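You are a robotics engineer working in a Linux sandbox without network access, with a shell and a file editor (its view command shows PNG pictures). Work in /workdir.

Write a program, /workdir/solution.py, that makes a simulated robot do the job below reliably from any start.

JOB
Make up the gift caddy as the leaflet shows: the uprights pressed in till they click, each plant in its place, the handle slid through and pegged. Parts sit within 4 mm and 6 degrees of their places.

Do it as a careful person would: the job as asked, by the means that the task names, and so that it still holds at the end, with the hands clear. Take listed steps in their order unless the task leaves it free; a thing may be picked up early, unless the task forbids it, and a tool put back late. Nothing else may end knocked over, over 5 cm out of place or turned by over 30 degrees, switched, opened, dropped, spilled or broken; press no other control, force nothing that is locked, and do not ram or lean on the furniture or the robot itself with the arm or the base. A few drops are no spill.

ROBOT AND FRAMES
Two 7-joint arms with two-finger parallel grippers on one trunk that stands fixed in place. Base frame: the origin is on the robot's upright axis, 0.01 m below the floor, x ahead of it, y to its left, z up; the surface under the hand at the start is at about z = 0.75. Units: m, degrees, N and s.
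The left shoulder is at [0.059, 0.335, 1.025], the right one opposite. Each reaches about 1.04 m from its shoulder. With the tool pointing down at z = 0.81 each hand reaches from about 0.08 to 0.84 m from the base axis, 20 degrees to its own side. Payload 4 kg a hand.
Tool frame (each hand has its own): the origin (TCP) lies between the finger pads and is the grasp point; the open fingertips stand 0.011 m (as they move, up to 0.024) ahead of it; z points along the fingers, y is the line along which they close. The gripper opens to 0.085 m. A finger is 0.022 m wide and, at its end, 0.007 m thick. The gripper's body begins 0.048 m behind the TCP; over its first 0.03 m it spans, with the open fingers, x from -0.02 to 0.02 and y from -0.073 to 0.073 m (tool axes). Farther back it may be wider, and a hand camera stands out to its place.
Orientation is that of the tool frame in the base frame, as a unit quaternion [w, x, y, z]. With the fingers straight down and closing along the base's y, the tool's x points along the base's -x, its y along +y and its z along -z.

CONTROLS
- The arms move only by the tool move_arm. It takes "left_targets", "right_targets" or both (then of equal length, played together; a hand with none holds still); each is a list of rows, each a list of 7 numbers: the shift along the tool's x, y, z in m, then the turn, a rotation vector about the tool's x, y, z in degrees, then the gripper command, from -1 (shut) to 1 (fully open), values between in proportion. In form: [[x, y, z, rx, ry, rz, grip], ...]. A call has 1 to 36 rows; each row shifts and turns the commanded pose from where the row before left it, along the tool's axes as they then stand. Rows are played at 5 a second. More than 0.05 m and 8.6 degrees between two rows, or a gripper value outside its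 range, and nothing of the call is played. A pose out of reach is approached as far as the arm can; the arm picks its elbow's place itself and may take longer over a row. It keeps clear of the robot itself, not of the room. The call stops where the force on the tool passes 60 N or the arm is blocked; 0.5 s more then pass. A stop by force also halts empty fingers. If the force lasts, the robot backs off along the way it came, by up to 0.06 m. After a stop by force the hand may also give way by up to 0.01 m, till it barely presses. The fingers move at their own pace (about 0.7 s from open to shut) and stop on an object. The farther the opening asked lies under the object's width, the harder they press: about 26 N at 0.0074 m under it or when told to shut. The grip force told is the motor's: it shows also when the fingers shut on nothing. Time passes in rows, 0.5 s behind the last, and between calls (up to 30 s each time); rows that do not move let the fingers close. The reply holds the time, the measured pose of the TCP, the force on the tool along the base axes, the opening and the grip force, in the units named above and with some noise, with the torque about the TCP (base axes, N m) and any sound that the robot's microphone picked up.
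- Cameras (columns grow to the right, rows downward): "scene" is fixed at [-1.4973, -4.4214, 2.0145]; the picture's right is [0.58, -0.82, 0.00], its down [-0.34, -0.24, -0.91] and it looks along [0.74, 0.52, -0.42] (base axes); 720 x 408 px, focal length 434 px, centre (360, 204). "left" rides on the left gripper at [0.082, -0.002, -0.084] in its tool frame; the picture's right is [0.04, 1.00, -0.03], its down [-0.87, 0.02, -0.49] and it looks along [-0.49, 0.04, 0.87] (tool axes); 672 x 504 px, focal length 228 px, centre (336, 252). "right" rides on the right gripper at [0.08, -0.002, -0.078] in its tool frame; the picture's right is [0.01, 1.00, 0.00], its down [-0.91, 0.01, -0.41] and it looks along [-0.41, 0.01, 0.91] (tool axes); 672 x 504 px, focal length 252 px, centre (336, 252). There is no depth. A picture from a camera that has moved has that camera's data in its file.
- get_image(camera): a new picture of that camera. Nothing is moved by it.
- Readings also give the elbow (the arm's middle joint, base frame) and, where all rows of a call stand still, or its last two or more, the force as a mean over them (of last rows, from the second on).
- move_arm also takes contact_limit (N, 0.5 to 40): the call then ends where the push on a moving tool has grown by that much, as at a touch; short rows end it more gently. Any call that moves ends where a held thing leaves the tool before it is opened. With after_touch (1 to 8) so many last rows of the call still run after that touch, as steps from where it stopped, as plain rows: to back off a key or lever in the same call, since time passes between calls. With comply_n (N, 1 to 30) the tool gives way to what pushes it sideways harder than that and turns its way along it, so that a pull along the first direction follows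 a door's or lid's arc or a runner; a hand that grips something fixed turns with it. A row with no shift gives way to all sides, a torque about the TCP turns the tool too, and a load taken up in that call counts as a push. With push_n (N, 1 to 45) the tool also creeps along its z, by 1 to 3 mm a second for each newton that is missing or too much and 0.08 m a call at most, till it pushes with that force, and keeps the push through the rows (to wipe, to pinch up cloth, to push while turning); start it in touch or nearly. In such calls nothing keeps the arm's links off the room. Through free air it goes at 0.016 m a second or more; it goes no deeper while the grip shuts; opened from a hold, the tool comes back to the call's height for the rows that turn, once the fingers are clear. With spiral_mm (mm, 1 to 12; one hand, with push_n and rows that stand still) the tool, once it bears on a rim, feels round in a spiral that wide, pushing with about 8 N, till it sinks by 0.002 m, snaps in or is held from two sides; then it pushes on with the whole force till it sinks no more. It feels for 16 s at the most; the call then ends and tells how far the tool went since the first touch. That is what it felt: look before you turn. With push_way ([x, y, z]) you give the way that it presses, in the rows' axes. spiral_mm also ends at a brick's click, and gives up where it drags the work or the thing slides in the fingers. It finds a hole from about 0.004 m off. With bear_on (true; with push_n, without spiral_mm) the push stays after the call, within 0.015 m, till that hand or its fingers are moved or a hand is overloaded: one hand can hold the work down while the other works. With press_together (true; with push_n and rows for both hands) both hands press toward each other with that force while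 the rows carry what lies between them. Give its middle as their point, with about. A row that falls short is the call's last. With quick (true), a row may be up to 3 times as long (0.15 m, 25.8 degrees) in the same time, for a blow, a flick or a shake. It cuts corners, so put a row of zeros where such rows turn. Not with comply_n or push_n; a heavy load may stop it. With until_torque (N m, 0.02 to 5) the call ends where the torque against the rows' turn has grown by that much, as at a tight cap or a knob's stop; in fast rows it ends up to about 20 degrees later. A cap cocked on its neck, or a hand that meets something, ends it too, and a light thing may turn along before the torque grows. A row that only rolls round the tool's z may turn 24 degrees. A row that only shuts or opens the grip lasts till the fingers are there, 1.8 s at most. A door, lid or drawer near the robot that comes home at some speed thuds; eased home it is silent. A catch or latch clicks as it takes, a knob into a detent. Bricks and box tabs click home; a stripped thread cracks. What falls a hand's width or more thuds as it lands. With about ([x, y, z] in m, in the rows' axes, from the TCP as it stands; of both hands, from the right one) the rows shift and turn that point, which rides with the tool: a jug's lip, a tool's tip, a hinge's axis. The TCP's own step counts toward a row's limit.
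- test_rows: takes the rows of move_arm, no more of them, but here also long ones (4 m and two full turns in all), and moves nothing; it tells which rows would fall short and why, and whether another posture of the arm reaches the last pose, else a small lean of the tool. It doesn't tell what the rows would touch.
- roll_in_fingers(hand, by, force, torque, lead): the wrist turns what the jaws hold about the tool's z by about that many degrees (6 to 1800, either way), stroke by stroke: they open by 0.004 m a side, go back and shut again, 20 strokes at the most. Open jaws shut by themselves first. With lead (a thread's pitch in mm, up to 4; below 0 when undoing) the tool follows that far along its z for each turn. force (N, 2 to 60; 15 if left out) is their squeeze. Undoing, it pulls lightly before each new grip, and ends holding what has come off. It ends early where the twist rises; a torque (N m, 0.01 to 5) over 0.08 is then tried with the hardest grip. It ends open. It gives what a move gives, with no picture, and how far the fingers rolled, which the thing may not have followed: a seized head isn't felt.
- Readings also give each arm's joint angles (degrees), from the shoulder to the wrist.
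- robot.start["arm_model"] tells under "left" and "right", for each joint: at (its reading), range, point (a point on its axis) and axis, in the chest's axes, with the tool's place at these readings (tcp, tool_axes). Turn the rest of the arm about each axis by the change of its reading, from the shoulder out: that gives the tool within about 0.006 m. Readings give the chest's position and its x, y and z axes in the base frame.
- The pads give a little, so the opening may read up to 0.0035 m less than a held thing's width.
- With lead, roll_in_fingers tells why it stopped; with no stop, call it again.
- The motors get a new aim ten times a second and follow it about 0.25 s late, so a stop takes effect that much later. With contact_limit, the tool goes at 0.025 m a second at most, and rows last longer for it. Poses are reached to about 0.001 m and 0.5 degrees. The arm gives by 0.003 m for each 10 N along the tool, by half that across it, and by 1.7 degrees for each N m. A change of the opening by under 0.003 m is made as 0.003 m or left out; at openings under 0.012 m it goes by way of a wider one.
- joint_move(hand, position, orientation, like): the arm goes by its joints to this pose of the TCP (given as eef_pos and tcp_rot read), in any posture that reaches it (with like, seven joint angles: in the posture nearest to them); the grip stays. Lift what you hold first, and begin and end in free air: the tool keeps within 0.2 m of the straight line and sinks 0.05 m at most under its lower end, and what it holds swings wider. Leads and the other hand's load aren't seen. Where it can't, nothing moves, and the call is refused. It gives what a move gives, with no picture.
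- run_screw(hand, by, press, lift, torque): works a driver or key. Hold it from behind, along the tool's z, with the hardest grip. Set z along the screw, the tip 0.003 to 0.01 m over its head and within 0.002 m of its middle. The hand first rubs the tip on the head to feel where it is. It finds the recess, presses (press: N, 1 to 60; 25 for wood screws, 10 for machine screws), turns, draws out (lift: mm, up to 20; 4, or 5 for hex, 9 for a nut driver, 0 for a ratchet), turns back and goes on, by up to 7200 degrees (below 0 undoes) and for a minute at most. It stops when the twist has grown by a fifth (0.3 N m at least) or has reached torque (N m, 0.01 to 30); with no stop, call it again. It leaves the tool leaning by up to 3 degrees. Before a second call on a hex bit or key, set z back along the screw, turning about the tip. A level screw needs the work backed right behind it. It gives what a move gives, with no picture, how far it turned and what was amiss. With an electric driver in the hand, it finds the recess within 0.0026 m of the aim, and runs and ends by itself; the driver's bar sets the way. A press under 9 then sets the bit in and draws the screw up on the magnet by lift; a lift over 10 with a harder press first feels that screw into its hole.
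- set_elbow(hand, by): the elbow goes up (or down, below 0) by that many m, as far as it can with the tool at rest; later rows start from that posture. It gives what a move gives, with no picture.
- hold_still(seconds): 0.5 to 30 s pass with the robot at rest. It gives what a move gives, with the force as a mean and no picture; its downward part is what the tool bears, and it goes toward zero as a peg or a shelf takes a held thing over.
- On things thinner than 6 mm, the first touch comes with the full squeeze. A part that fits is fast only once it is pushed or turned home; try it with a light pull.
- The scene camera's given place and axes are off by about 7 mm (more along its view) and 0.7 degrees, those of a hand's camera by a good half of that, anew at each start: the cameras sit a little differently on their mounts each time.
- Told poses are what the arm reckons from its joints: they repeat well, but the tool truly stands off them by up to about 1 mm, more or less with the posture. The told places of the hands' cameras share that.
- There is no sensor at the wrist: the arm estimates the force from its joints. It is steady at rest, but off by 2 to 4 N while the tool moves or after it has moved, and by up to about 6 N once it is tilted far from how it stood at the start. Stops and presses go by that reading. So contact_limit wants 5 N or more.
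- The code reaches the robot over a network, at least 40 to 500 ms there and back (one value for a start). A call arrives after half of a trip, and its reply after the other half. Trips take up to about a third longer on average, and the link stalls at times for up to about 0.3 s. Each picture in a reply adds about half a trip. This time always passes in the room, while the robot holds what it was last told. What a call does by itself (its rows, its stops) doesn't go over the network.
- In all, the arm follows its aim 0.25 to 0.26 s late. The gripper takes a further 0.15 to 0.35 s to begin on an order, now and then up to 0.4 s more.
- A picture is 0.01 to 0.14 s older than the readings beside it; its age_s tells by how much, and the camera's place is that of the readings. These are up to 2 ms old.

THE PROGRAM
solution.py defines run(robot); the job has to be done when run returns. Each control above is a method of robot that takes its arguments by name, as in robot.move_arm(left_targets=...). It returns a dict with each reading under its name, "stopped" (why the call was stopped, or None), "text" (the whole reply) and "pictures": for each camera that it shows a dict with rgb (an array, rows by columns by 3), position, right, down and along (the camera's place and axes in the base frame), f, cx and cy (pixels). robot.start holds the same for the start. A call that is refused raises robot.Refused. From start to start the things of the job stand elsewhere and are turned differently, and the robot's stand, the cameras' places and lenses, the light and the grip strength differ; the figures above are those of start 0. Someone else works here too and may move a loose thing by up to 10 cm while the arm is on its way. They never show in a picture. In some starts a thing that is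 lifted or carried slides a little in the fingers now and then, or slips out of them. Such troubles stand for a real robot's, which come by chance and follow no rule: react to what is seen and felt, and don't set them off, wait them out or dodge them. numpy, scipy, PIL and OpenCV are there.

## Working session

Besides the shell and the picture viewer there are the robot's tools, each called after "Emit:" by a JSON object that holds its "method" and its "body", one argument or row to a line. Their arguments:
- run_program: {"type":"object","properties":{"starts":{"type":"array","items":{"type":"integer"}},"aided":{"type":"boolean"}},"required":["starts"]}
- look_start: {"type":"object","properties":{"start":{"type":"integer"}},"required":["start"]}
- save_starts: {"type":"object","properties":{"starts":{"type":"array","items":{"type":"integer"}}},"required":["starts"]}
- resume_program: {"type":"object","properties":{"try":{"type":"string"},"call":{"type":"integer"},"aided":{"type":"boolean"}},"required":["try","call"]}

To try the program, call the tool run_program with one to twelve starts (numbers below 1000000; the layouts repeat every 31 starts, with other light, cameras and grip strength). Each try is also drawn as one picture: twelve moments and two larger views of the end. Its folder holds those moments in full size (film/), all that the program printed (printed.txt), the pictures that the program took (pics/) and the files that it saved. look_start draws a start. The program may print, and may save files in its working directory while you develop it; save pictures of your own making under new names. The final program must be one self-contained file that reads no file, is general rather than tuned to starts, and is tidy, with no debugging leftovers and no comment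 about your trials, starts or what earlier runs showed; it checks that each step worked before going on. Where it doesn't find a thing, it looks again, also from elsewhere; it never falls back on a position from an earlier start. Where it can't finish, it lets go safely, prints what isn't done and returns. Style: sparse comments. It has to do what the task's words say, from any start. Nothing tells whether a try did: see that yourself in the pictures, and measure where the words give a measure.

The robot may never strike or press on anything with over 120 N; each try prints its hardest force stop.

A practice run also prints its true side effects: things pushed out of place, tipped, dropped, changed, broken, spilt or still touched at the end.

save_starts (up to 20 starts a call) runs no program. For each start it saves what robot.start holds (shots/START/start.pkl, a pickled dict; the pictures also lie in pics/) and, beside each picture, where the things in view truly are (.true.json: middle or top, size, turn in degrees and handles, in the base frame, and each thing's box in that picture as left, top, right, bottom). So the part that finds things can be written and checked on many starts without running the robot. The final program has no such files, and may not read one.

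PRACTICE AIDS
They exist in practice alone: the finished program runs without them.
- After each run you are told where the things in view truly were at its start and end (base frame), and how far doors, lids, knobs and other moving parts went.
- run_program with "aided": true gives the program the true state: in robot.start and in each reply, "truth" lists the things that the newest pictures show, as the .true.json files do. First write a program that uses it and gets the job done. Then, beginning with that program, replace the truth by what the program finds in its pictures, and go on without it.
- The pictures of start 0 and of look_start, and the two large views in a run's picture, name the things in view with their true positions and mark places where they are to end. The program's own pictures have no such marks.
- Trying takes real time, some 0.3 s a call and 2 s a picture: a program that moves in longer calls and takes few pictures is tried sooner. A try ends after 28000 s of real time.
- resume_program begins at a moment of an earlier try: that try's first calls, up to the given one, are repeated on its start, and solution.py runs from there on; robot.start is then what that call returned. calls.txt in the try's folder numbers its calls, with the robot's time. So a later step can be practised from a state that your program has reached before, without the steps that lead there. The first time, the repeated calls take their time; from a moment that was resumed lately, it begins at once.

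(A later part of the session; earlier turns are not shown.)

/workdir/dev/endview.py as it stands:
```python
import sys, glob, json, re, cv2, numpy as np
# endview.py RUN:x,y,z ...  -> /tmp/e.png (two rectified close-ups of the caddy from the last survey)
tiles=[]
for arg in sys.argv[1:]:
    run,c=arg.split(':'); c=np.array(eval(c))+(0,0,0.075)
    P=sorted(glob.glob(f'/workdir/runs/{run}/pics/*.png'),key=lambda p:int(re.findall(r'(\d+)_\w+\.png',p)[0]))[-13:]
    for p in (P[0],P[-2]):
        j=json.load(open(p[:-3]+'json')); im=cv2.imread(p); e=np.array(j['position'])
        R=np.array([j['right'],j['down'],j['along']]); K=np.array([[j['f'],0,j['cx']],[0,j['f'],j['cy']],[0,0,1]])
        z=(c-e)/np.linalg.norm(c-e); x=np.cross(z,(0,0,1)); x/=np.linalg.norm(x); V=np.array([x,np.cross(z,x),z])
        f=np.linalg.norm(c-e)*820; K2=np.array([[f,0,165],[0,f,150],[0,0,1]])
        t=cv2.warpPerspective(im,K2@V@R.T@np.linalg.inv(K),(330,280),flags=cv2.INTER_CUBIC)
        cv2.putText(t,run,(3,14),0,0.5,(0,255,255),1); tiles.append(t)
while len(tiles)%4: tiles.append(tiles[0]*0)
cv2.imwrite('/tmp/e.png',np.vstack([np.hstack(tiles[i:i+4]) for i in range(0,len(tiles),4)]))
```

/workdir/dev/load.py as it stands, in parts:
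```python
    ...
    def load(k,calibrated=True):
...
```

View /workdir/runs/053_start212/film.png

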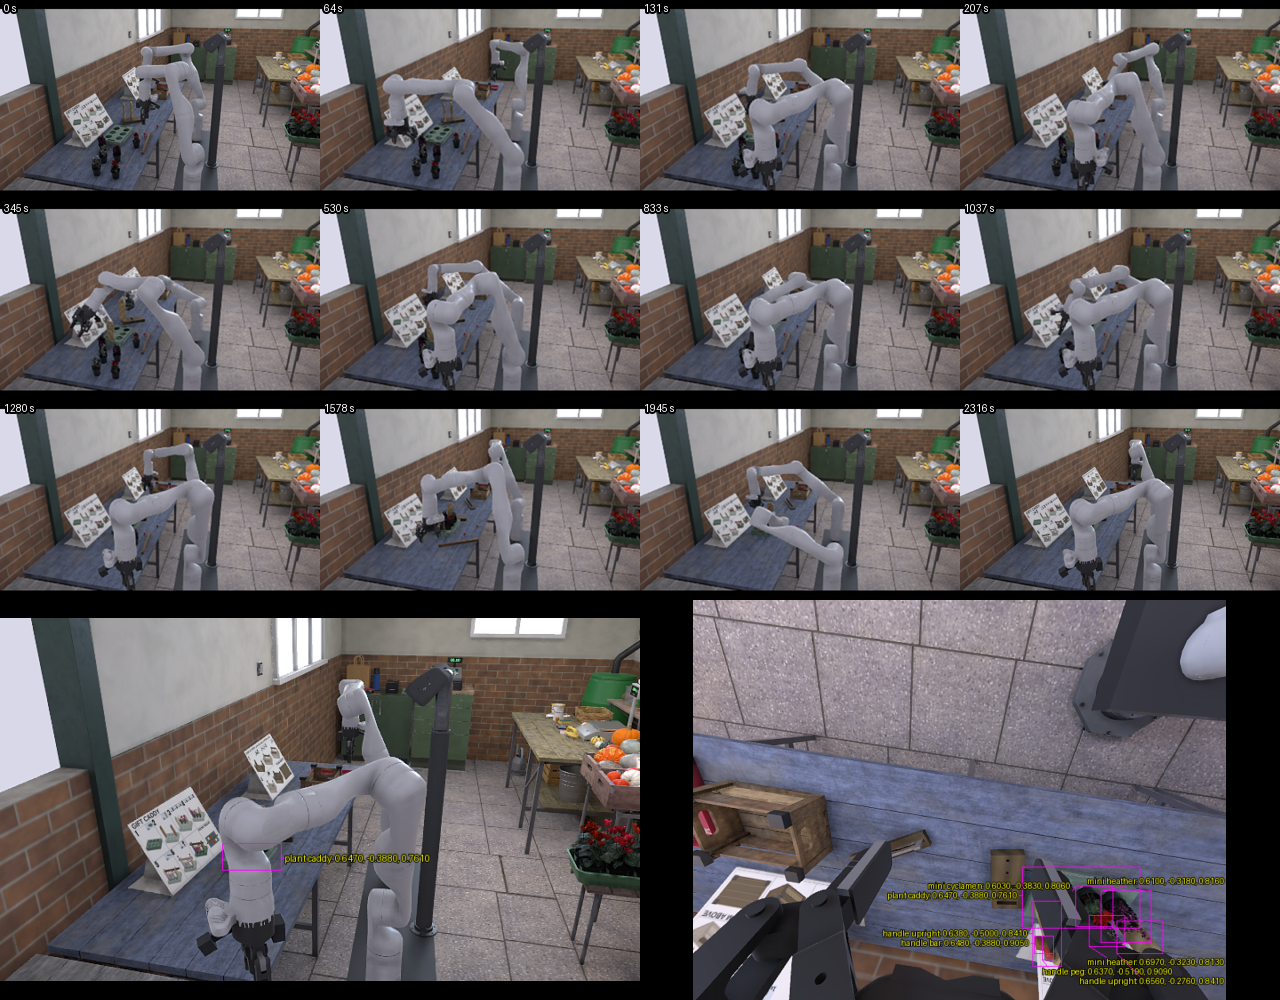

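```bash
cd /workdir/dev && python endview.py 053_start200:0.691,-0.284,0.762 053_start206:0.693,-0.198,0.772 053_start209:0.629,-0.107,0.753 053_start212:0.647,-0.388,0.761 053_start218:0.61,-0.205,0.753 053_start220:0.735,-0.163,0.766 053_start223:0.64,-0.187,0.753 053_start226:0.655,-0.127,0.753 053_start229:0.562,-0.303,0.758 053_start232:0.659,-0.091,0.761; sed -n 1700,2241p ../solution.py | head -c 29000
```

```text
                    break
                free.add(hop)
            else:
                return list(nodes[path[1:]])
    return None


# ---------------------------------------------------------------- the job

SURVEY = {"right": [(0.46, -0.26, 1.08, -20, 24), (0.50, -0.10, 1.08, -5, 14), (0.58, -0.12, 1.09, -80, 5), (0.65, -0.25, 1.10, 180, -6),
                    (0.62, -0.52, 1.10, 170, 0), (0.58, -0.60, 1.09, 80, 8), (0.46, -0.56, 1.08, 20, 10)],
          "left": [(0.47, 0.36, 1.08, -40, 12), (0.60, 0.42, 1.09, 275, 5), (0.65, 0.18, 1.10, 180, -6), (0.56, 0.06, 1.08, 80, 2),
                   (0.52, -0.02, 1.08, 5, 10), (0.45, 0.12, 1.08, 15, 26)]}
TIME_LIMIT, STALLS = 7000, 8

# ways in which a thing may have slipped in the fingers: mm across, mm down, degrees
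STILL = [(0, 0, 0)]
SLID = list(itertools.product((0, -8, 8), (0, 8, 16), (0, -5, 5))) + [(0, 24, 0), (0, 32, 0)]
SWUNG = SLID + list(itertools.product((0,), (0, 10), leans(10, 18, 26, 34, 42, 50, 60)))


def must(why, what):
    if why:
        raise Trouble(f"{what}: {why}")


class Job:
    def __init__(self, robot):
        self.rig, self.scene, self.rng = Rig(robot), Scene(), np.random.default_rng(0)
        self.arms = list(self.rig.arms.values())
        self.surveys = self.stalls = 0

    @property
    def held(self):
        return [arm.held for arm in self.arms if arm.held]

    @property
    def in_time(self):
        return self.rig.reply["time_s"] < TIME_LIMIT

    def other(self, arm):
        return self.rig.arms[OTHER[arm.name]]

    def around(self, arm):
        return self.scene.obstacles(arm.held) + STAND + self.other(arm).solid()

    # ---- moving about

    def travel(self, arm, goal, joints=None, bench=None):
        """Takes the hand through free air."""
        q, worth = arm.chain.styles(goal[None, None])
        near = np.abs(q[0, :, 0] - (arm.joints if joints is None else joints)).max(1) / (400 if joints is None else 5)
        joints = q[0, (np.maximum(worth[0], -2) - near).argmax(), 0]
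        arm.haven, arm.bound, why = None, goal, "no free way"
        for _ in range(3):
            balls = arm.balls(0 if bench else 0.03)
            for hop in route(arm.chain, arm.joints, joints, balls, self.around(arm), bool(arm.held), self.rng, bench) or ():
                why = arm.swing_to(goal if np.array_equal(hop, joints) else arm.chain.forward(hop)[0], hop)
                if why:
                    break
            if not why:
                arm.haven = goal
                return
            if not any(harmless in why for harmless in ("no free way", "refused", "left the tool")):
                raise Trouble(f"the {arm.name} hand didn't get through: {why}")
        raise NoWay(f"no way for the {arm.name} hand")

    def park(self, arm):
        """Takes a hand out of the way; with a load it stays over the bench."""
        spot = (0.5, 0.45 * SIDE[arm.name] - 0.08, self.scene.table + 0.38) if arm.held else (0.28, 0.72 * SIDE[arm.name], 1.1)
        if dist(arm.pose[:3, 3], spot) > 0.02:
            poses = np.array([frame(spot, R @ (arm.pose[:3, :3] if arm.held else tool_down(0))) for R in spins(12)])
            q, worth = arm.chain.styles(poses[:, None])
            k, style = np.unravel_index((worth - np.abs(q[:, :, 0] - arm.joints).max(2) / 150).argmax(), worth.shape)
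            self.travel(arm, poses[k], q[k, style, 0])

    # ---- looking

    def survey(self):
        """Looks over the whole bench, each time from slightly different places."""
        views = []
        for arm in self.arms[::-1]:
            if not arm.held:
                self.park(self.other(arm))
                for stop in SURVEY[arm.name]:
                    x, y, z, yaw, pitch = stop + self.rng.uniform(-1, 1, 5) * (0.03, 0.03, 0, 10, 3) * bool(self.surveys)
                    with suppress(NoWay):
                        views.append(self.look_from(arm, frame((x, y, z), tool_down(yaw, pitch))))
        self.surveys += 1
        self.scene.read(views, self.held)

    def look_from(self, arm, goal, joints=None):
        self.travel(arm, goal, joints)
        arm.opening = OPEN
        arm.rest(3 if arm.width < OPEN - 0.003 else 1)
        return arm.snap()

    def look(self, arm):
        """A new picture, checked for things that have gone from their places."""
        arm.rest(loaded=True)
        view, scene = arm.snap(), self.scene
        for thing in [scene.caddy, *scene.loose]:
            if thing not in self.held and dist(view.eye, thing.middle) < 0.5:
                bare, seen = share([view], thing, "bench", scene.cover(thing))
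                if bare > 0.4 and seen > 0.5:
                    raise Trouble(f"the {thing.shape.name} is gone from its place")
        return view

    def watch(self, arm, probes, wish, keep_off):
        """A picture of the probes by a free hand."""
        worker = self.other(arm)
        cover = worker.solid() + solid_of(self.scene.things, worker.held)
        for liking in (wish, lambda d: wish(d) / 2):
            for goal, joints in itertools.islice(vantages(arm, probes, liking, self.around(arm) + keep_off, cover), 4):
                with suppress(NoWay):
                    view = self.look_from(arm, goal, joints)
                    view.focus = probes.mean(0)
                    return view
        raise NoWay("no view of the work")

    def refit(self, views, thing):
        """Corrects a thing's pose; returns whether it was in sight."""
        scene = self.scene
        seen, cover = copy(thing), scene.cover(thing)
        if thing.shape in PLANTS and np.prod(share(views, thing, "bench", cover, POT_RINGS)) > 0.16 + 0.05 * self.stalls:
            raise Trouble(f"the {thing.shape.name} isn't where it was")
        if thing.shape in PLANTS or thing is scene.bar_seat.part or not in_sight(views, thing, cover):
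            return False
        tilt = 0.3 if thing.shape is UPRIGHT or thing.pose[2, 2] < 0.9999 else 0.03
        quality = fit(views, seen, (3, 3, 0.5, tilt, tilt, 1), (8, 4, 2), cover)
        if quality < 0.4 or thing.shape is BAR and end_agreement(views, seen, cover, views[0].focus) < 0.4 - 0.1 * self.stalls:
            raise Trouble(f"the {thing.shape.name} isn't where it was")
        scene.move(thing, seen.pose)
        return True

    def feel_out(self, arm, views, slips):
        """Finds how the held thing sits in the fingers, trying these slips."""
        thing, tool = arm.held, arm.pose
        cover = self.scene.cover(thing)
        play = (4, 2, 4, 3, 4, 0.1) if thing.shape in PLANTS else (4, 0.7, 4, 0.4, 4, 0.4)
        best = (0, thing.pose)
        for x, down, lean in slips:
            trial = Thing(thing.shape, shifted(tool @ nudge((x, 0, 0, 0, lean, 0)) @ arm.hold, -down / 1000 * Z), thing.scale)
            quality = fit(views, trial, play, (10, 6, 3, 2) if len(slips) > 1 else (4, 2), cover, tool)
            best = max(best, (quality - 0.03 * bool(x or down or lean), trial.pose), key=lambda pair: pair[0])
            if quality > 0.85:
                break
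        if best[0] > 0.4:
            thing.pose = best[1]
            arm.take(thing)
        return best[0]

    # ---- handling

    def fetch(self, errand):
        arm, thing, grip = errand.arm, errand.thing, errand.grip
        thing.pose = thing.pose @ errand.pick_turn
        width, near = grip.width * thing.scale, 0.075 if thing.shape in (UPRIGHT, *PLANTS) else 0.04

        def tool(up):
            return raised(thing.pose @ grip.pose(thing.scale), up)

        self.park(self.other(arm))
        self.travel(arm, tool(errand.pick_lift), errand.pick_joints)
        arm.opening = OPEN
        self.refit([self.look(arm)], thing)
        arm.opening = pick_opening(grip, thing.scale)
        must(arm.line(tool(near), 0.025), "on the way down")
        self.refit([self.look(arm)], thing)
        must(arm.line(tool(near - 0.005)), "on the way down")
        arm.feel(tool(0), 0.02)
        must(dist(arm.pose[:3, 3], tool(0)[:3, 3]) > 0.004 and "something is in the way", f"reaching round the {thing.shape.name}")
        if thing.shape in PLANTS:
            arm.grip(width)
            arm.snug()
            for _ in range(2):
                arm.shift(-0.003 * Z, 0.002, loaded=True)
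                arm.shift(0.003 * Z, loaded=True)
                arm.snug()
        else:
            arm.grip(0.0)
            thing.pose = shifted(thing.pose, -carry(inv(arm.pose), thing.point(*grip.spot))[1] * arm.pose[:3, 1])
        if arm.squeeze < 8 or not (0.6 * width if thing.shape in PLANTS else width - 0.004) < arm.width < width + 0.005:
            raise Trouble(f"the fingers didn't close on the {thing.shape.name}")
        arm.grasp = grip
        arm.take(thing)
        if thing in self.scene.loose:
            self.lift(errand)

    def lift(self, errand):
        arm, start = errand.arm, errand.arm.aim
        why = arm.shift(0.03 * Z, 0.008)
        if errand.plain and (why or arm.slid > 0.003):
            arm.line(start, 0.008, contact_limit=6)
            arm.let_go(pick_opening(errand.grip, errand.thing.scale))
            raise Trouble(f"the {errand.thing.shape.name} didn't hold")
        if errand.thing.shape in PLANTS:
            arm.snug()
        if not errand.low:
            must(arm.line(shifted(start, errand.pick_lift * Z), 0.03), "lifting")

    def bring(self, errand):
        """Takes the held thing over its place; a plant stays close to the bench, as it would roll away after a long fall."""
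        arm = errand.arm
        if errand.low:
            try:
                with suppress(NoWay):
                    return self.travel(arm, errand.tool(errand.mouth + 0.033), errand.joints, self.scene)
            finally:
                arm.haven = shifted(arm.pose, max(errand.lift - errand.height, 0.02) * Z)
            must(arm.line(arm.haven, 0.03), "lifting")
        self.travel(arm, errand.tool(errand.lift), errand.joints)

    def release(self, errand):
        arm = errand.arm
        arm.let_go(put_opening(errand.grip, errand.thing.scale))
        start = arm.pose
        arm.haven = raised(start, max(errand.lift, 0.08))
        if errand.seat:
            if not errand.seat.part:
                self.scene.loose.remove(errand.thing)
            errand.seat.part = errand.thing
            errand.seat.done = errand.thing.shape in (PEG, *PLANTS) or self.rig.clicked
            if not errand.sliding:
                errand.thing.pose = errand.home
        must(arm.line(raised(start, 0.02), 0.01) or arm.line(raised(start, errand.lift), 0.025), "drawing back")
        arm.haven = None

    def sink(self, errand, gap):
        """Feels the held thing down from `gap` over its seat; returns whether it went in."""
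        arm, thing = errand.arm, errand.thing
        must(arm.close_in(errand.tool(errand.mouth + gap), arm.hold[:3, 3], -Z), "coming over the seat")
        arm.feel(shifted(arm.aim, ((errand.short or -0.004) - errand.height) * Z), 0.004)
        as_gripped = (arm.pose @ inv(arm.grasp.pose(thing.scale)) - errand.home)[2, 3]  # a plant may have slid down since
        left = as_gripped - 0.4 * errand.mouth if thing.shape in PLANTS else errand.height - 0.55 * errand.mouth * (thing.shape is UPRIGHT)
        if self.rig.clicked or errand.height < errand.short + 0.004 or left < 0.01:
            return True
        arm.shift(((errand.lift if thing.shape in PLANTS else errand.mouth + 0.015) - min(errand.height, errand.mouth)) * Z, 0.01)
        return False

    def views_of_load(self, errand):
        """Pictures of the held thing by both hands; a plant hides its pot from above, so that takes two from the side."""
        arm, thing, viewer = errand.arm, errand.thing, self.other(errand.arm)
        ring, across = np.c_[circle(1, count=4), np.zeros(4)], arm.pose[:3, 1]
        probes = np.r_[carry(thing.pose, ring * min(0.02, thing.shape.size[0] / 2) + 0.01 * Z),
                       carry(errand.place, ring * 0.008 + (errand.mouth + 0.005) * Z)[:4 * (thing.shape not in PLANTS)]]
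        sweep = union((hand_solid(0.06) + HAND_FITTINGS).at(errand.tool(up)) for up in (0, errand.lift / 2))
        views = [self.look(arm), self.watch(viewer, probes, lambda d: 3 * np.abs(d @ across) - 3 - 2 * np.abs(d[:, 2] - 0.4), sweep)]
        first = unit(views[1].eye - probes.mean(0))
        if thing.shape in PLANTS:
            with suppress(NoWay):
                views.append(self.watch(viewer, probes, lambda d: -4 * (d @ first) ** 2 - 2 * np.abs(d[:, 2] - 0.2), sweep))
        return views

    def aim_at_seat(self, errand, views, slips):
        """Measures the held thing against its seat."""
        scene, thing = self.scene, errand.thing
        marks = [scene.caddy] * self.refit(views, scene.caddy)
        if errand.seat and thing.shape is PEG:
            self.verify(scene.bar_seat, views)
            marks = [scene.bar_seat.part.near(errand.place[:3, 3], 0.05)]
        for view, mark in itertools.product(views, marks):
            register(view, mark, scene.cover(scene.caddy if mark is scene.caddy else scene.bar_seat.part))
        doubtful = thing.shape in PLANTS and errand.seat and not errand.plain
        if self.feel_out(errand.arm, views, slips) < (0.58 if doubtful else 0.4):
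            raise Trouble(f"the {thing.shape.name} can't be made out in the fingers")

    def lower(self, errand):
        """Brings the held thing over its place and down; the other hand watches where that takes more care."""
        arm, thing, viewer = errand.arm, errand.thing, self.other(errand.arm)
        self.park(viewer)
        self.bring(errand)
        if not errand.seat and (self.stalls > 3 or errand.spot[2, 2] < 0.9):
            return arm.feel(errand.tool(-0.02), 0.005)
        if errand.plain and thing.shape is not PEG:
            own = self.look(arm)
            if (self.refit([own], self.scene.caddy) or not errand.seat) and arm.slid < 0.002:
                if (errand.low or self.feel_out(arm, [own], STILL) > 0.8) and self.sink(errand, 0.018 if errand.low else 0.008):
                    return
        if errand.low:
            must(arm.shift((errand.lift - errand.height) * Z, 0.02), "lifting")
        planned = arm.hold
        self.aim_at_seat(errand, self.views_of_load(errand), SLID if errand.plain else SWUNG)
        moved = inv(planned) @ arm.hold
        if dist(rotvec(moved[:3, :3])) > 8:
            raise Trouble(f"the {thing.shape.name} has turned in the fingers")
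        must(arm.line(errand.tool(errand.height), 0.02, 4), "over the seat")
        for _ in range(3):
            if errand.seat and thing.shape not in PLANTS:
                must(arm.line(errand.tool(errand.mouth + 0.012), 0.02, 4), "coming over the seat")
                self.aim_at_seat(errand, [self.look(arm), viewer.snap()], STILL)
            if self.sink(errand, 0.004):
                return
            self.aim_at_seat(errand, self.views_of_load(errand), SLID)
        raise Trouble(f"the {thing.shape.name} doesn't go in")

    def press(self, seat):
        """Presses on a part's top with the shut fingertips, harder and harder till it is home."""
        part, scene = seat.part, self.scene
        top = part.point(0, 0, part.shape.size[2])
        arm, goal, joints = press_stance(self.arms, top, scene.obstacles(part) + STAND)
        must(not arm and "out of reach", f"pressing the {part.shape.name}")
        self.park(self.other(arm))
        self.travel(arm, shifted(goal, 0.06 * Z), joints)
        arm.opening = OPEN
        self.verify(seat, [self.look(arm)])
        arm.grip(0.0)
        self.rig.heard.clear()
        must(arm.line(shifted(goal, part.point(0, 0, part.shape.size[2] + 0.008) - top), 0.02), "coming over the part")
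        arm.shift(-0.03 * Z, 0.004, contact_limit=6, loaded=True)
        for force in (15, 25, 35, 45, 45) if part.shape is UPRIGHT else (8,):
            if not self.rig.clicked:
                arm.rest(6, push_n=force, push_way=[float(v) for v in -arm.pose[2, :3]], loaded=True)
        arm.aim = arm.pose
        seat.done = True
        scene.settle_in(seat)
        must(arm.line(arm.haven, 0.015), "drawing back")
        self.inspect(arm, seat)
        must(not seat.done and "it still stands proud", f"the {part.shape.name}")

    def sweep(self, thing):
        """Pushes a thing that no grip reaches out into the open."""
        arm, way, joints = sweep_stance(self.scene, thing, self.arms, self.rng)
        must(not arm and "out of reach", f"the {thing.shape.name}")
        self.park(self.other(arm))
        self.travel(arm, way[0], joints)
        arm.grip(0.0)
        arm.feel(way[2], 0.005)
        must(dist(arm.pose[:3, 3], way[2, :3, 3]) > 0.005 and "something is in the way", f"reaching behind the {thing.shape.name}")
        arm.feel(way[-2], 0.003)
        arm.haven = shifted(arm.pose, 0.1 * Z)

    def inspect(self, arm, seat):
        """Checks a part that the hand has just left; the handle and its pegs take a look from the side."""
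        bar_seat, arm.opening = self.scene.bar_seat, OPEN
        if seat.shape not in (BAR, PEG):
            return self.verify(seat, [self.look(arm)])
        side = np.sign(carry(inv(bar_seat.part.pose), arm.pose[:3, 3])[0])
        probes = np.array([bar_seat.part.point(side * x, 0, z) for x, z in ((0.16, 0), (0.15, 0.013), (BAR_HOLE, 0.03))])
        out = side * bar_seat.part.pose[:3, 0]
        view = self.watch(arm, probes, lambda d: -4 * np.abs(d @ out - 0.1) - 4 * np.abs(d[:, 2] - 0.55), NOTHING)
        for each in dict.fromkeys((bar_seat, seat)):
            self.verify(each, [view])

    def verify(self, seat, views):
        scene = self.scene
        self.refit(views, scene.caddy)
        for view in views if seat.shape is BAR else ():
            slot = min((s for s in scene.seats if s.shape is UPRIGHT), key=lambda s: dist(scene.place(s)[:3, 3], views[0].focus))
            post = Thing(UPRIGHT, scene.place(slot), scene.scale)
            register(view, post.near(post.point(0, 0, WINDOW_Z), 0.05), scene.cover(slot.part))
        if not scene.check(views, seat):
            raise Trouble(f"the {seat.shape.name} isn't in its seat")

    def thread(self, errand):
        """Slides the held handle through the windows that lie ahead of it, and home."""
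        arm, bar, scene = errand.arm, errand.thing, self.scene
        if bar in scene.loose:
            self.park(self.other(arm))
            self.travel(arm, errand.home @ frame(-BAR_RUN * bar.scale * X) @ inv(arm.hold), errand.joints)
        posts = sorted((t for t in scene.fitted if t.shape is UPRIGHT), key=lambda t: t.middle @ errand.home[:3, 0])
        for post, behind in zip(posts, (None, posts[0])):
            if (post.middle - bar.point(BAR_END, 0, 0)) @ errand.home[:3, 0] > 0:
                self.enter(errand, post, behind)
        axis = bar.pose[:3, 0]
        must(arm.shift(axis * ((errand.home - bar.pose)[:3, 3] @ axis - errand.short), 0.005, loaded=True), "sliding the handle home")

    def enter(self, errand, post, behind):
        """Gets the handle's tip into an upright's window."""
        arm, bar, scene, viewer = errand.arm, errand.thing, self.scene, self.other(errand.arm)
        axis, tip = errand.home[:3, 0], np.array([BAR_END * bar.scale, 0, 0])

        def window():
            return post.point(0, 0, WINDOW_Z)

        def gap():
            return (window() - carry(bar.pose, tip)) @ axis

        def shoved(view):
            """Whether the tip has pushed the upright, and the caddy with it, instead of going in."""
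            heads = [Thing(post.near(window(), 0.08).shape, shifted(post.pose, 0.006 * k * axis), post.scale) for k in range(5)]
            cover, axes = scene.cover(post), frame(window(), errand.home[:3, :3])
            head = max(heads, key=lambda head: fit([view], head, (3, 0.5, 0.3, 0.1, 0.1, 0.3), (7, 4, 2), cover, axes))
            push = (head.pose - post.pose)[:3, 3] @ axis
            if push > 0.004:
                scene.move(scene.caddy, shifted(scene.caddy.pose, push * axis))
            return push > 0.004

        def measure(views, slips):
            self.refit(views, scene.caddy)
            head, cover = post.near(window(), 0.08), scene.cover(post)
            must(fit(views, head, (2, 2, 2, 0.1, 0.1, 0.3), (7, 4, 2), cover, frame(window())) < 0.3 and "not found", "the window")
            post.pose = head.pose
            for view in views:
                register(view, head, cover)
            before = bar.pose
            must(self.feel_out(arm, views, slips) < 0.5 and "it can't be made out in the fingers", "the handle")
            bar.pose = shifted(bar.pose, axis * ((before - bar.pose)[:3, 3] @ axis))
            if slips is SLID:
                fit_bar(views, bar, scene.cover(bar), window())
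            arm.take(bar)

        if behind:
            self.park(viewer)
        must(arm.shift(bar.pose[:3, 0] * (gap() - 0.02), 0.012, loaded=True), "sliding the handle")
        ahead = frame(window(), errand.home[:3, :3])
        probes = carry(ahead, [(x, y, z) for x in (-0.012, -0.03) for y, z in ((0, 0.011), (0.009, 0), (-0.009, 0))])
        tops = carry(ahead, [(0, 0, 0.036), (-0.05, 0, 0.011)])
        sweep = union((hand_solid(0.03) + HAND_FITTINGS).at(shifted(arm.pose, t * axis)) for t in (0.04, 0.08))
        for _ in range(3):
            views = [self.watch(viewer, probes, lambda d: -3 * d[:, 2] - 2 * np.abs(d @ axis + 0.4), sweep)]
            first = unit(np.cross(axis, views[0].eye - window()))
            views.append(self.watch(viewer, tops, lambda d: 4 * np.abs(d @ first) - 3.6 - 1.3 * np.abs(d @ axis + 0.3), sweep))
            measure(views + [arm.snap()] if abs(unit(views[1].eye - window()) @ first) < 0.4 else views, SLID)
            if behind:
                pivot = behind.point(0, 0, WINDOW_Z)
                pivot = bar.pose[:3, 3] + bar.pose[:3, 0] * ((pivot - bar.pose[:3, 3]) @ bar.pose[:3, 0])
                goal = frame(pivot, swing(bar.pose[:3, 0], window() - pivot)) @ frame(-pivot) @ bar.pose
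            else:
                goal = frame(window() - axis * (gap() + tip[0]), errand.home[:3, :3])
            if behind:
                why = arm.line(goal @ inv(bar.pose) @ arm.aim, 0.02, 4, loaded=True)
            else:
                why = arm.close_in(shifted(goal, (gap() - 0.009) * axis) @ inv(arm.hold), carry(arm.hold, tip), axis)
            must(why, "aiming the handle")
            arm.feel(shifted(arm.aim, bar.pose[:3, 0] * (gap() + 0.002)), 0.003)
            view = viewer.snap()
            if not shoved(view):
                measure([view], STILL)
                if gap() < 0.002:
                    if behind and errand.short:
                        return
                    must(arm.shift(0.02 * bar.pose[:3, 0], 0.005, loaded=True), "sliding the handle")
                    if not shoved(viewer.snap()):
                        return
            must(arm.shift(bar.pose[:3, 0] * (gap() - 0.02), 0.005, loaded=True), "drawing the handle back")
        raise Trouble("the handle doesn't go into the window")

    # ---- the order of work

    def choose(self):
        """The best way to fill the hardest of the seats whose turn it is."""
        scene, due = self.scene, self.scene.due
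        astray = self.held or [t for t in scene.loose if scene.caddy.solid.distance(t.middle * (1, 1, 0) + scene.table * Z) < 0.005]
        for thing in scene.loose if not scene.fitted and not astray else ():
            errand = hemmed_in(scene, thing, self.arms) and relay(scene, thing, [], self.arms, self.rng)
            if errand and errand.arm:
                return errand
        best = None
        for seat in best_order(scene, self.arms):
            errands = [Errand(scene, thing, seat).plan(self.arms) for thing in astray[:1] or scene.loose
                       if thing.shape is seat.shape and not seat.part and (self.stalls < 3 or not self.held)]
            best = max((errand for errand in errands + [best] if errand and errand.arm), key=lambda errand: errand.worth, default=None)
            if best and (best.plain or best.worth > 3.5 or self.held):
                return best
        awkward = astray[:1] or list(self.rng.permutation([t for t in scene.loose if t.shape in [seat.shape for seat in due]]))
        for thing in awkward:
            if not best or thing is best.thing:
                errand = relay(scene, thing, [seat for seat in due if seat.shape is thing.shape], self.arms, self.rng)
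                if errand and errand.arm and (not best or errand.spot[2, 2] > 0.99):
                    return errand
        if not best and awkward and not self.held and self.stalls > 1:
            self.sweep(awkward[0])
        must(not best and ("no way to take it" if awkward else "not found"), f"the {(awkward or due)[0].shape.name}")
        return best

    def advance(self):
        scene = self.scene
        seat = next((seat for seat in scene.due if seat.part), None)
        if seat and seat.shape is not BAR and not self.held:
            return self.press(seat)
        errand = Stroke(scene, seat.part, seat).plan(self.arms) if seat and not self.held else self.choose()
        must(not errand.arm and "out of reach", f"the {errand.thing.shape.name}")
        if not self.held:
            self.fetch(errand)
        self.rig.heard.clear()
        (self.thread if errand.sliding else self.lower)(errand)
        self.release(errand)
        if not errand.seat:
            self.stalls = min(self.stalls, 1)
            return self.survey()
        self.inspect(errand.arm, errand.seat)
        self.stalls = 0

    def back_off(self):
        """Takes the hands out of the work after a setback."""
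        for arm in self.arms:
            arm.aim = arm.pose
            if arm.haven is not None and dist(arm.pose[:3, 3], arm.haven[:3, 3]) > 0.01:
                if arm.held is self.scene.bar_seat.part or not arm.held:
                    arm.let_go(min(arm.width + 0.016, OPEN))
                    arm.haven = raised(arm.pose, np.clip(self.scene.table + 0.26 - arm.pose[2, 3], 0.05, 0.15))
                arm.line(arm.haven, 0.02)
            arm.haven = None

    def finished(self):
        if self.rig.popped and not self.held:  # an upright may have come out of its catch
            self.rig.popped = False
            for seat in self.scene.seats:
                seat.done &= seat.shape is not UPRIGHT
        return not self.scene.due

    def work(self):
        """Takes step after step; looks the bench over anew after each setback, and at the end."""
        while self.in_time:
            try:
                self.back_off()
                if self.stalls % 3 != 1 or not self.held:
                    self.survey()
                if self.finished():
                    return
                while not self.finished() and self.in_time:
                    self.advance()
            except Exception as trouble:
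                print(f"Setback: {trouble}")
                self.stalls += 1
                for arm in self.arms:
                    arm.mishaps.append(arm.bound)
                if self.stalls == STALLS:
                    return

    def run(self):
        for arm in self.arms:
            arm.shift((1.1 - arm.pose[2, 3]) * Z)
        self.work()
        for arm in self.arms:
            with suppress(Exception):
                self.back_off()
                if arm.held:
                    errand = relay(self.scene, arm.held, [], self.arms, self.rng)
                    self.travel(arm, errand.tool(errand.lift), errand.joints)
                    arm.shift(-(errand.lift + 0.02) * Z, 0.005, contact_limit=6)
                    self.release(errand)
        for arm in self.arms:
            with suppress(Exception):
                self.park(arm)
        undone = [f"{seat.shape.name} (step {seat.step})" for seat in self.scene.seats if not seat.done]
        print("Not in place: " + ", ".join(undone) if undone else "The gift caddy is made up.")


def run(robot):
    Job(robot).run()
```

View /tmp/e.png

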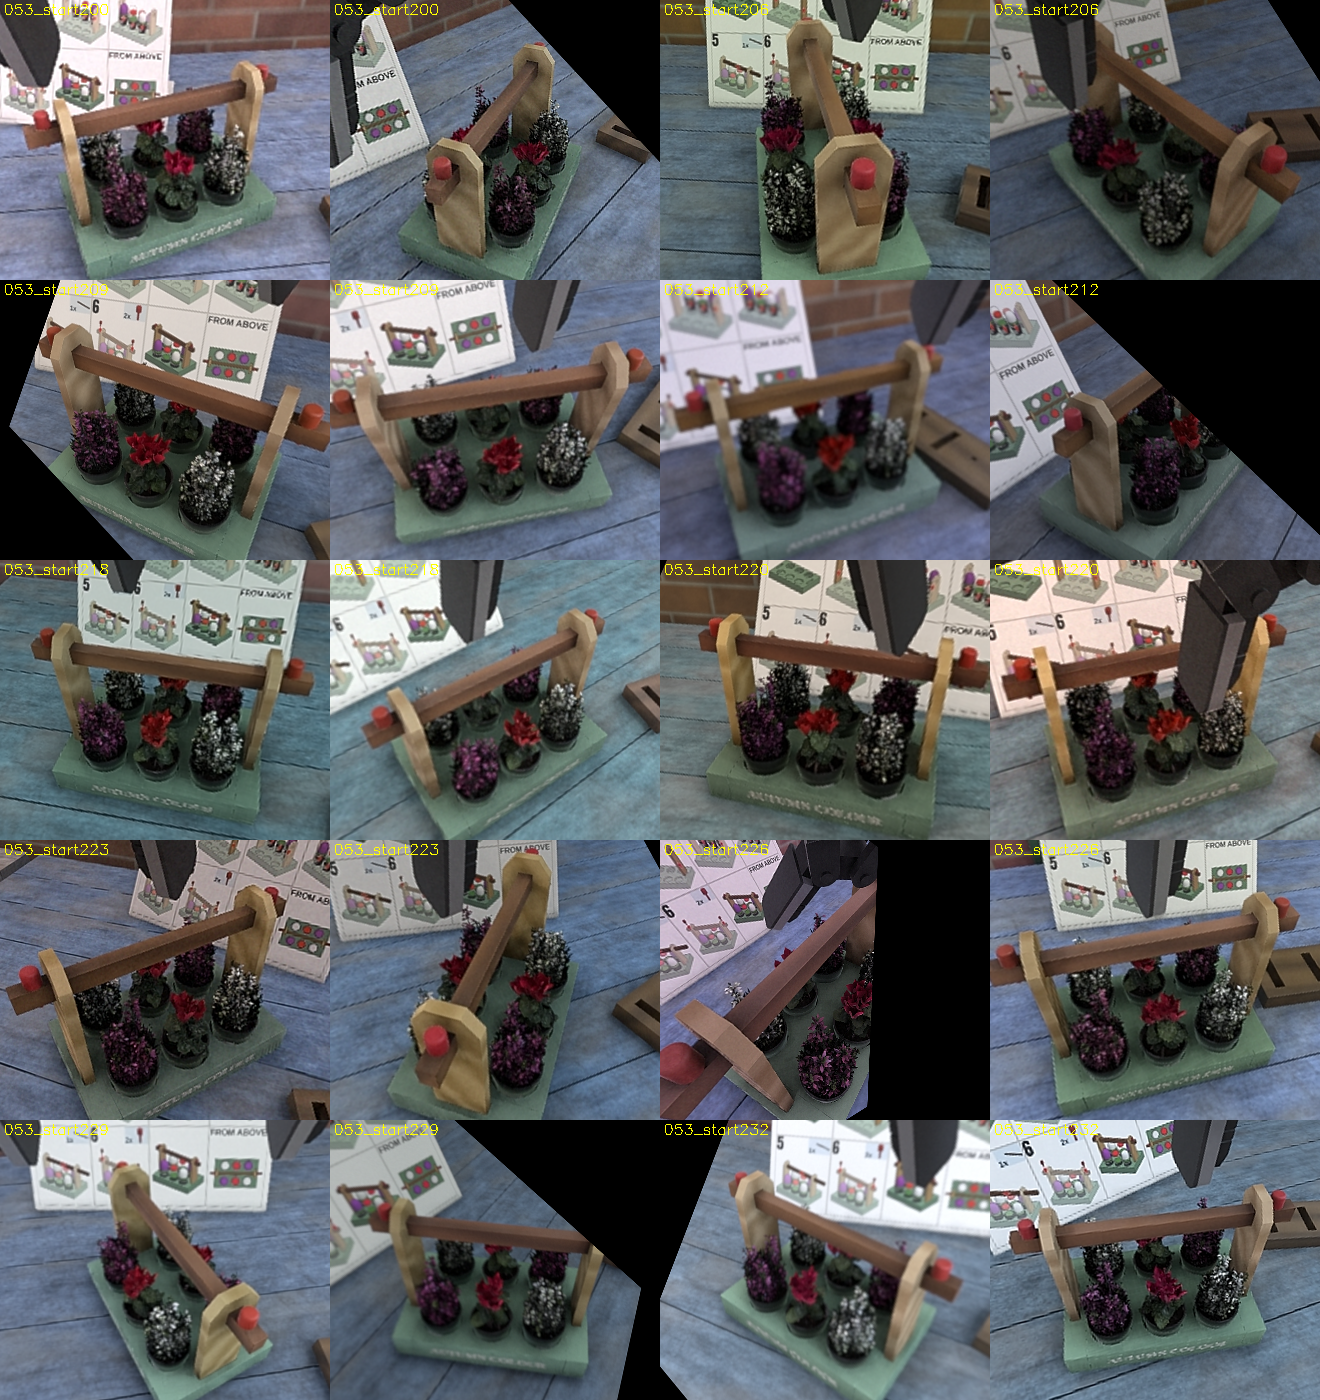

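```bash
cd /workdir; ls runs/053_start212/pics | head -8; cat runs/053_start212/pics/$(ls runs/053_start212/pics | grep json | head -1); echo; cat dev/mont.py; cat > dev/track.py <<'E'
import sys, glob, json, re, cv2, numpy as np
# track.py RUN z : where the green blob (caddy) is in each picture
run, z = sys.argv[1], float(sys.argv[2])
P=sorted(glob.glob(f'/workdir/runs/{run}/pics/*.png'),key=lambda p:int(re.findall(r'(\d+)_\w+\.png',p)[0]))
for p in P:
    j=json.load(open(p[:-3]+'json')); im=cv2.GaussianBlur(cv2.imread(p).astype(np.float32),(0,0),1.5)+4
    b,g,r=np.moveaxis(np.log(im),-1,0)
    m=((g-r>0.1)&(g-b>0.03)&(im.mean(-1)>50)).astype(np.uint8)
    v,u=np.nonzero(cv2.morphologyEx(m,cv2.MORPH_OPEN,np.ones((5,5))))
    R=np.array([j['right'],j['down'],j['along']]); e=np.array(j['position'])
    d=np.c_[(u-j['cx'])/j['f'],(v-j['cy'])/j['f'],np.ones(len(u))]@R
    q=e+d*((z-e[2])/np.minimum(d[:,2:],-1e-3)); q=q[(q[:,0]>0.45)&(q[:,0]<0.8)&(abs(q[:,1]+0.3)<0.3)]
    if len(q)>600: print(p.split('/')[-1][:-4], len(q), np.percentile(q[:,1],[2,98]).round(2), end=' | ')
E
python dev/track.py 053_start212 0.78 | head -c 6000
```

```text
000_left.json
000_left.png
000_right.json
000_right.png
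000_scene.json
000_scene.png
008_right.json
008_right.png
{"position": [0.2904, 0.0489, 1.1382], "right": [-0.0651, 0.9977, 0.0198], "down": [0.8853, 0.0487, 0.4625], "along": [0.4604, 0.0476, -0.8865], "f": 239.2, "cx": 336.0, "cy": 252.0, "age_s": 0.047}
import sys
from PIL import Image, ImageDraw
def mont(files,out,cols=3,rot=180,w=640,labels=None):
    ims=[Image.open(f).convert('RGB') if isinstance(f,str) else Image.fromarray(f) for f in files]
    h=int(w*ims[0].height/ims[0].width)
    rows=(len(ims)+cols-1)//cols
    M=Image.new('RGB',(cols*w,rows*h))
    for i,im in enumerate(ims):
        im=im.rotate(rot).resize((w,h),Image.LANCZOS)
        ImageDraw.Draw(im).text((5,5),(labels[i] if labels else files[i] if isinstance(files[i],str) else str(i)),fill=(255,255,0))
        M.paste(im,((i%cols)*w,(i//cols)*h))
    M.save(out)
if __name__=='__main__':
    mont(sys.argv[4:],sys.argv[1],int(sys.argv[2]),w=int(sys.argv[3]))
000_scene 1479 [-0.35 -0.1 ] | 000_left 3859 [-0.35 -0.12] | 023_right 1487 [-0.33 -0.18] | 044_left 1851 [-0.36 -0.14] | 048_left 5930 [-0.16 -0.11] | 052_left 9552 [-0.35 -0.11] | 056_left 10061 [-0.33 -0.11] | 063_right 1053 [-0.38 -0.23] | 082_left 3020 [-0.27 -0.1 ] | 087_left 1641 [-0.24 -0.1 ] | 120_right 773 [-0.39 -0.24] | 133_right 896 [-0.22 -0.1 ] | 136_right 737 [-0.24 -0.13] | 146_right 1403 [-0.32 -0.14] | 165_left 1192 [-0.32 -0.12] | 168_left 3158 [-0.14 -0.11] | 171_left 7202 [-0.35 -0.11] | 175_left 7622 [-0.34 -0.11] | 181_right 5271 [-0.22 -0.13] | 184_right 4394 [-0.23 -0.15] | 200_left 54274 [-0.34 -0.13] | 205_left 55210 [-0.34 -0.13] | 224_right 4576 [-0.32 -0.12] | 232_right 5554 [-0.32 -0.12] | 259_right 825 [-0.24 -0.13] | 267_left 18367 [-0.21 -0.1 ] | 271_left 5276 [-0.32 -0.1 ] | 288_right 1067 [-0.33 -0.16] | 306_right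 1269 [-0.27 -0.13] | 317_right 870 [-0.33 -0.13] | 343_right 740 [-0.32 -0.13] | 356_right 717 [-0.28 -0.14] | 373_left 845 [-0.34 -0.12] | 376_left 2157 [-0.15 -0.11] | 379_left 7865 [-0.35 -0.11] | 382_left 8526 [-0.35 -0.11] | 392_right 730 [-0.35 -0.15] | 409_right 1476 [-0.5  -0.32] | 422_left 698 [-0.34 -0.27] | 429_left 8447 [-0.51 -0.27] | 432_left 3518 [-0.38 -0.26] | 438_right 1123 [-0.49 -0.29] | 443_left 23517 [-0.49 -0.26] | 448_left 633 [-0.5  -0.26] | 459_right 1085 [-0.43 -0.29] | 505_right 881 [-0.43 -0.21] | 508_right 618 [-0.48 -0.18] | 511_right 986 [-0.46 -0.19] | 523_left 716 [-0.47 -0.27] | 529_left 7975 [-0.49 -0.27] | 554_right 3372 [-0.43 -0.28] | 564_right 2689 [-0.41 -0.29] | 592_right 1225 [-0.49 -0.36] | 602_right 2410 [-0.45 -0.29] | 633_left 5191 [-0.51 -0.26] | 653_right 1031 [-0.42 -0.28] | 656_right 785 [-0.38 -0.29] | 667_right 1683 [-0.46 -0.29] | 671_right 751 [-0.51 -0.3 ] | 690_left 3085 [-0.51 -0.26] | 693_left 2408 [-0.36 -0.26] | 700_right 2112 [-0.31 -0.29] | 703_right 684 [-0.29 -0.29] | 717_right 5491 [-0.45 -0.31] | 727_right 3906 [-0.44 -0.3 ] | 730_right 960 [-0.49 -0.29] | 758_left 850 [-0.32 -0.27] | 764_left 1710 [-0.47 -0.26] | 767_left 978 [-0.3  -0.26] | 785_left 787 [-0.32 -0.27] | 791_left 1310 [-0.52 -0.26] | 794_left 1525 [-0.32 -0.26] | 832_right 1217 [-0.43 -0.31] | 850_left 704 [-0.32 -0.27] | 856_left 1394 [-0.51 -0.26] | 859_left 1241 [-0.31 -0.25] | 891_left 744 [-0.32 -0.26] | 897_left 1842 [-0.52 -0.26] | 911_left 3172 [-0.36 -0.26] | 922_left 837 [-0.43 -0.26] | 924_left 924 [-0.44 -0.26] | 935_left 4920 [-0.36 -0.25] | 940_left 954 [-0.44 -0.26] | 943_left 887 [-0.42 -0.26] | 951_right 2020 [-0.45 -0.29] | 971_left 5091 [-0.35 -0.25] | 975_left 1548 [-0.51 -0.26] | 978_left 1386 [-0.51 -0.26] | 980_left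 1356 [-0.51 -0.26] | 994_right 1674 [-0.36 -0.3 ] | 1011_left 2167 [-0.31 -0.26] | 1016_left 2103 [-0.31 -0.26] | 1029_right 1061 [-0.45 -0.31] | 1052_left 12903 [-0.5  -0.26] | 1057_left 13186 [-0.5  -0.26] | 1106_right 1099 [-0.43 -0.31] | 1123_left 1001 [-0.32 -0.26] | 1129_left 1106 [-0.52 -0.26] | 1167_right 1361 [-0.44 -0.28] | 1185_left 699 [-0.32 -0.27] | 1191_left 1090 [-0.52 -0.26] | 
```

```bash
cd /workdir; ls runs/053_start212/pics/*.png | sed 's/.*\///' | sort -n | awk -F_ '$1>=376 && $1<=445' | tr '\n' ' '; echo; sed -n 355,400p runs/053_start212/calls.txt | tr '\n' ';'; cd runs/053_start212/pics; python /workdir/dev/mont.py /tmp/m.png 3 460 382_left.png $(ls *.png | sort -n | awk -F_ '$1>383 && $1<=410') 429_left.png
```

```text
376_left.png 379_left.png 382_left.png 389_right.png 392_right.png 409_right.png 416_left.png 419_left.png 422_left.png 425_left.png 429_left.png 432_left.png 438_right.png 443_left.png 
355 699.0 s move_arm;356 700.1 s move_arm;357 701.0 s move_arm;358 702.5 s move_arm;359 704.2 s joint_move;360 705.3 s joint_move;361 707.6 s joint_move;362 710.2 s joint_move;363 711.1 s move_arm;364 711.3 s get_image;365 713.2 s move_arm;366 714.7 s joint_move;367 717.5 s joint_move;368 719.7 s joint_move;369 725.0 s joint_move;370 726.0 s move_arm;371 726.2 s get_image;372 731.1 s joint_move;373 732.0 s move_arm;374 732.2 s get_image;375 737.2 s joint_move;376 738.1 s move_arm;377 738.3 s get_image;378 742.6 s joint_move;379 743.5 s move_arm;380 743.7 s get_image;381 748.2 s joint_move;382 749.1 s move_arm;383 749.3 s get_image;384 753.4 s joint_move;385 754.3 s move_arm;386 754.5 s get_image;387 766.2 s joint_move;388 768.6 s joint_move;389 770.1 s joint_move;390 772.3 s joint_move;391 773.2 s move_arm;392 773.4 s get_image;393 778.5 s joint_move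;394 780.7 s joint_move;395 783.9 s joint_move;396 784.8 s move_arm;397 785.0 s get_image;398 790.5 s joint_move;399 795.4 s joint_move;400 796.3 s move_arm;
```

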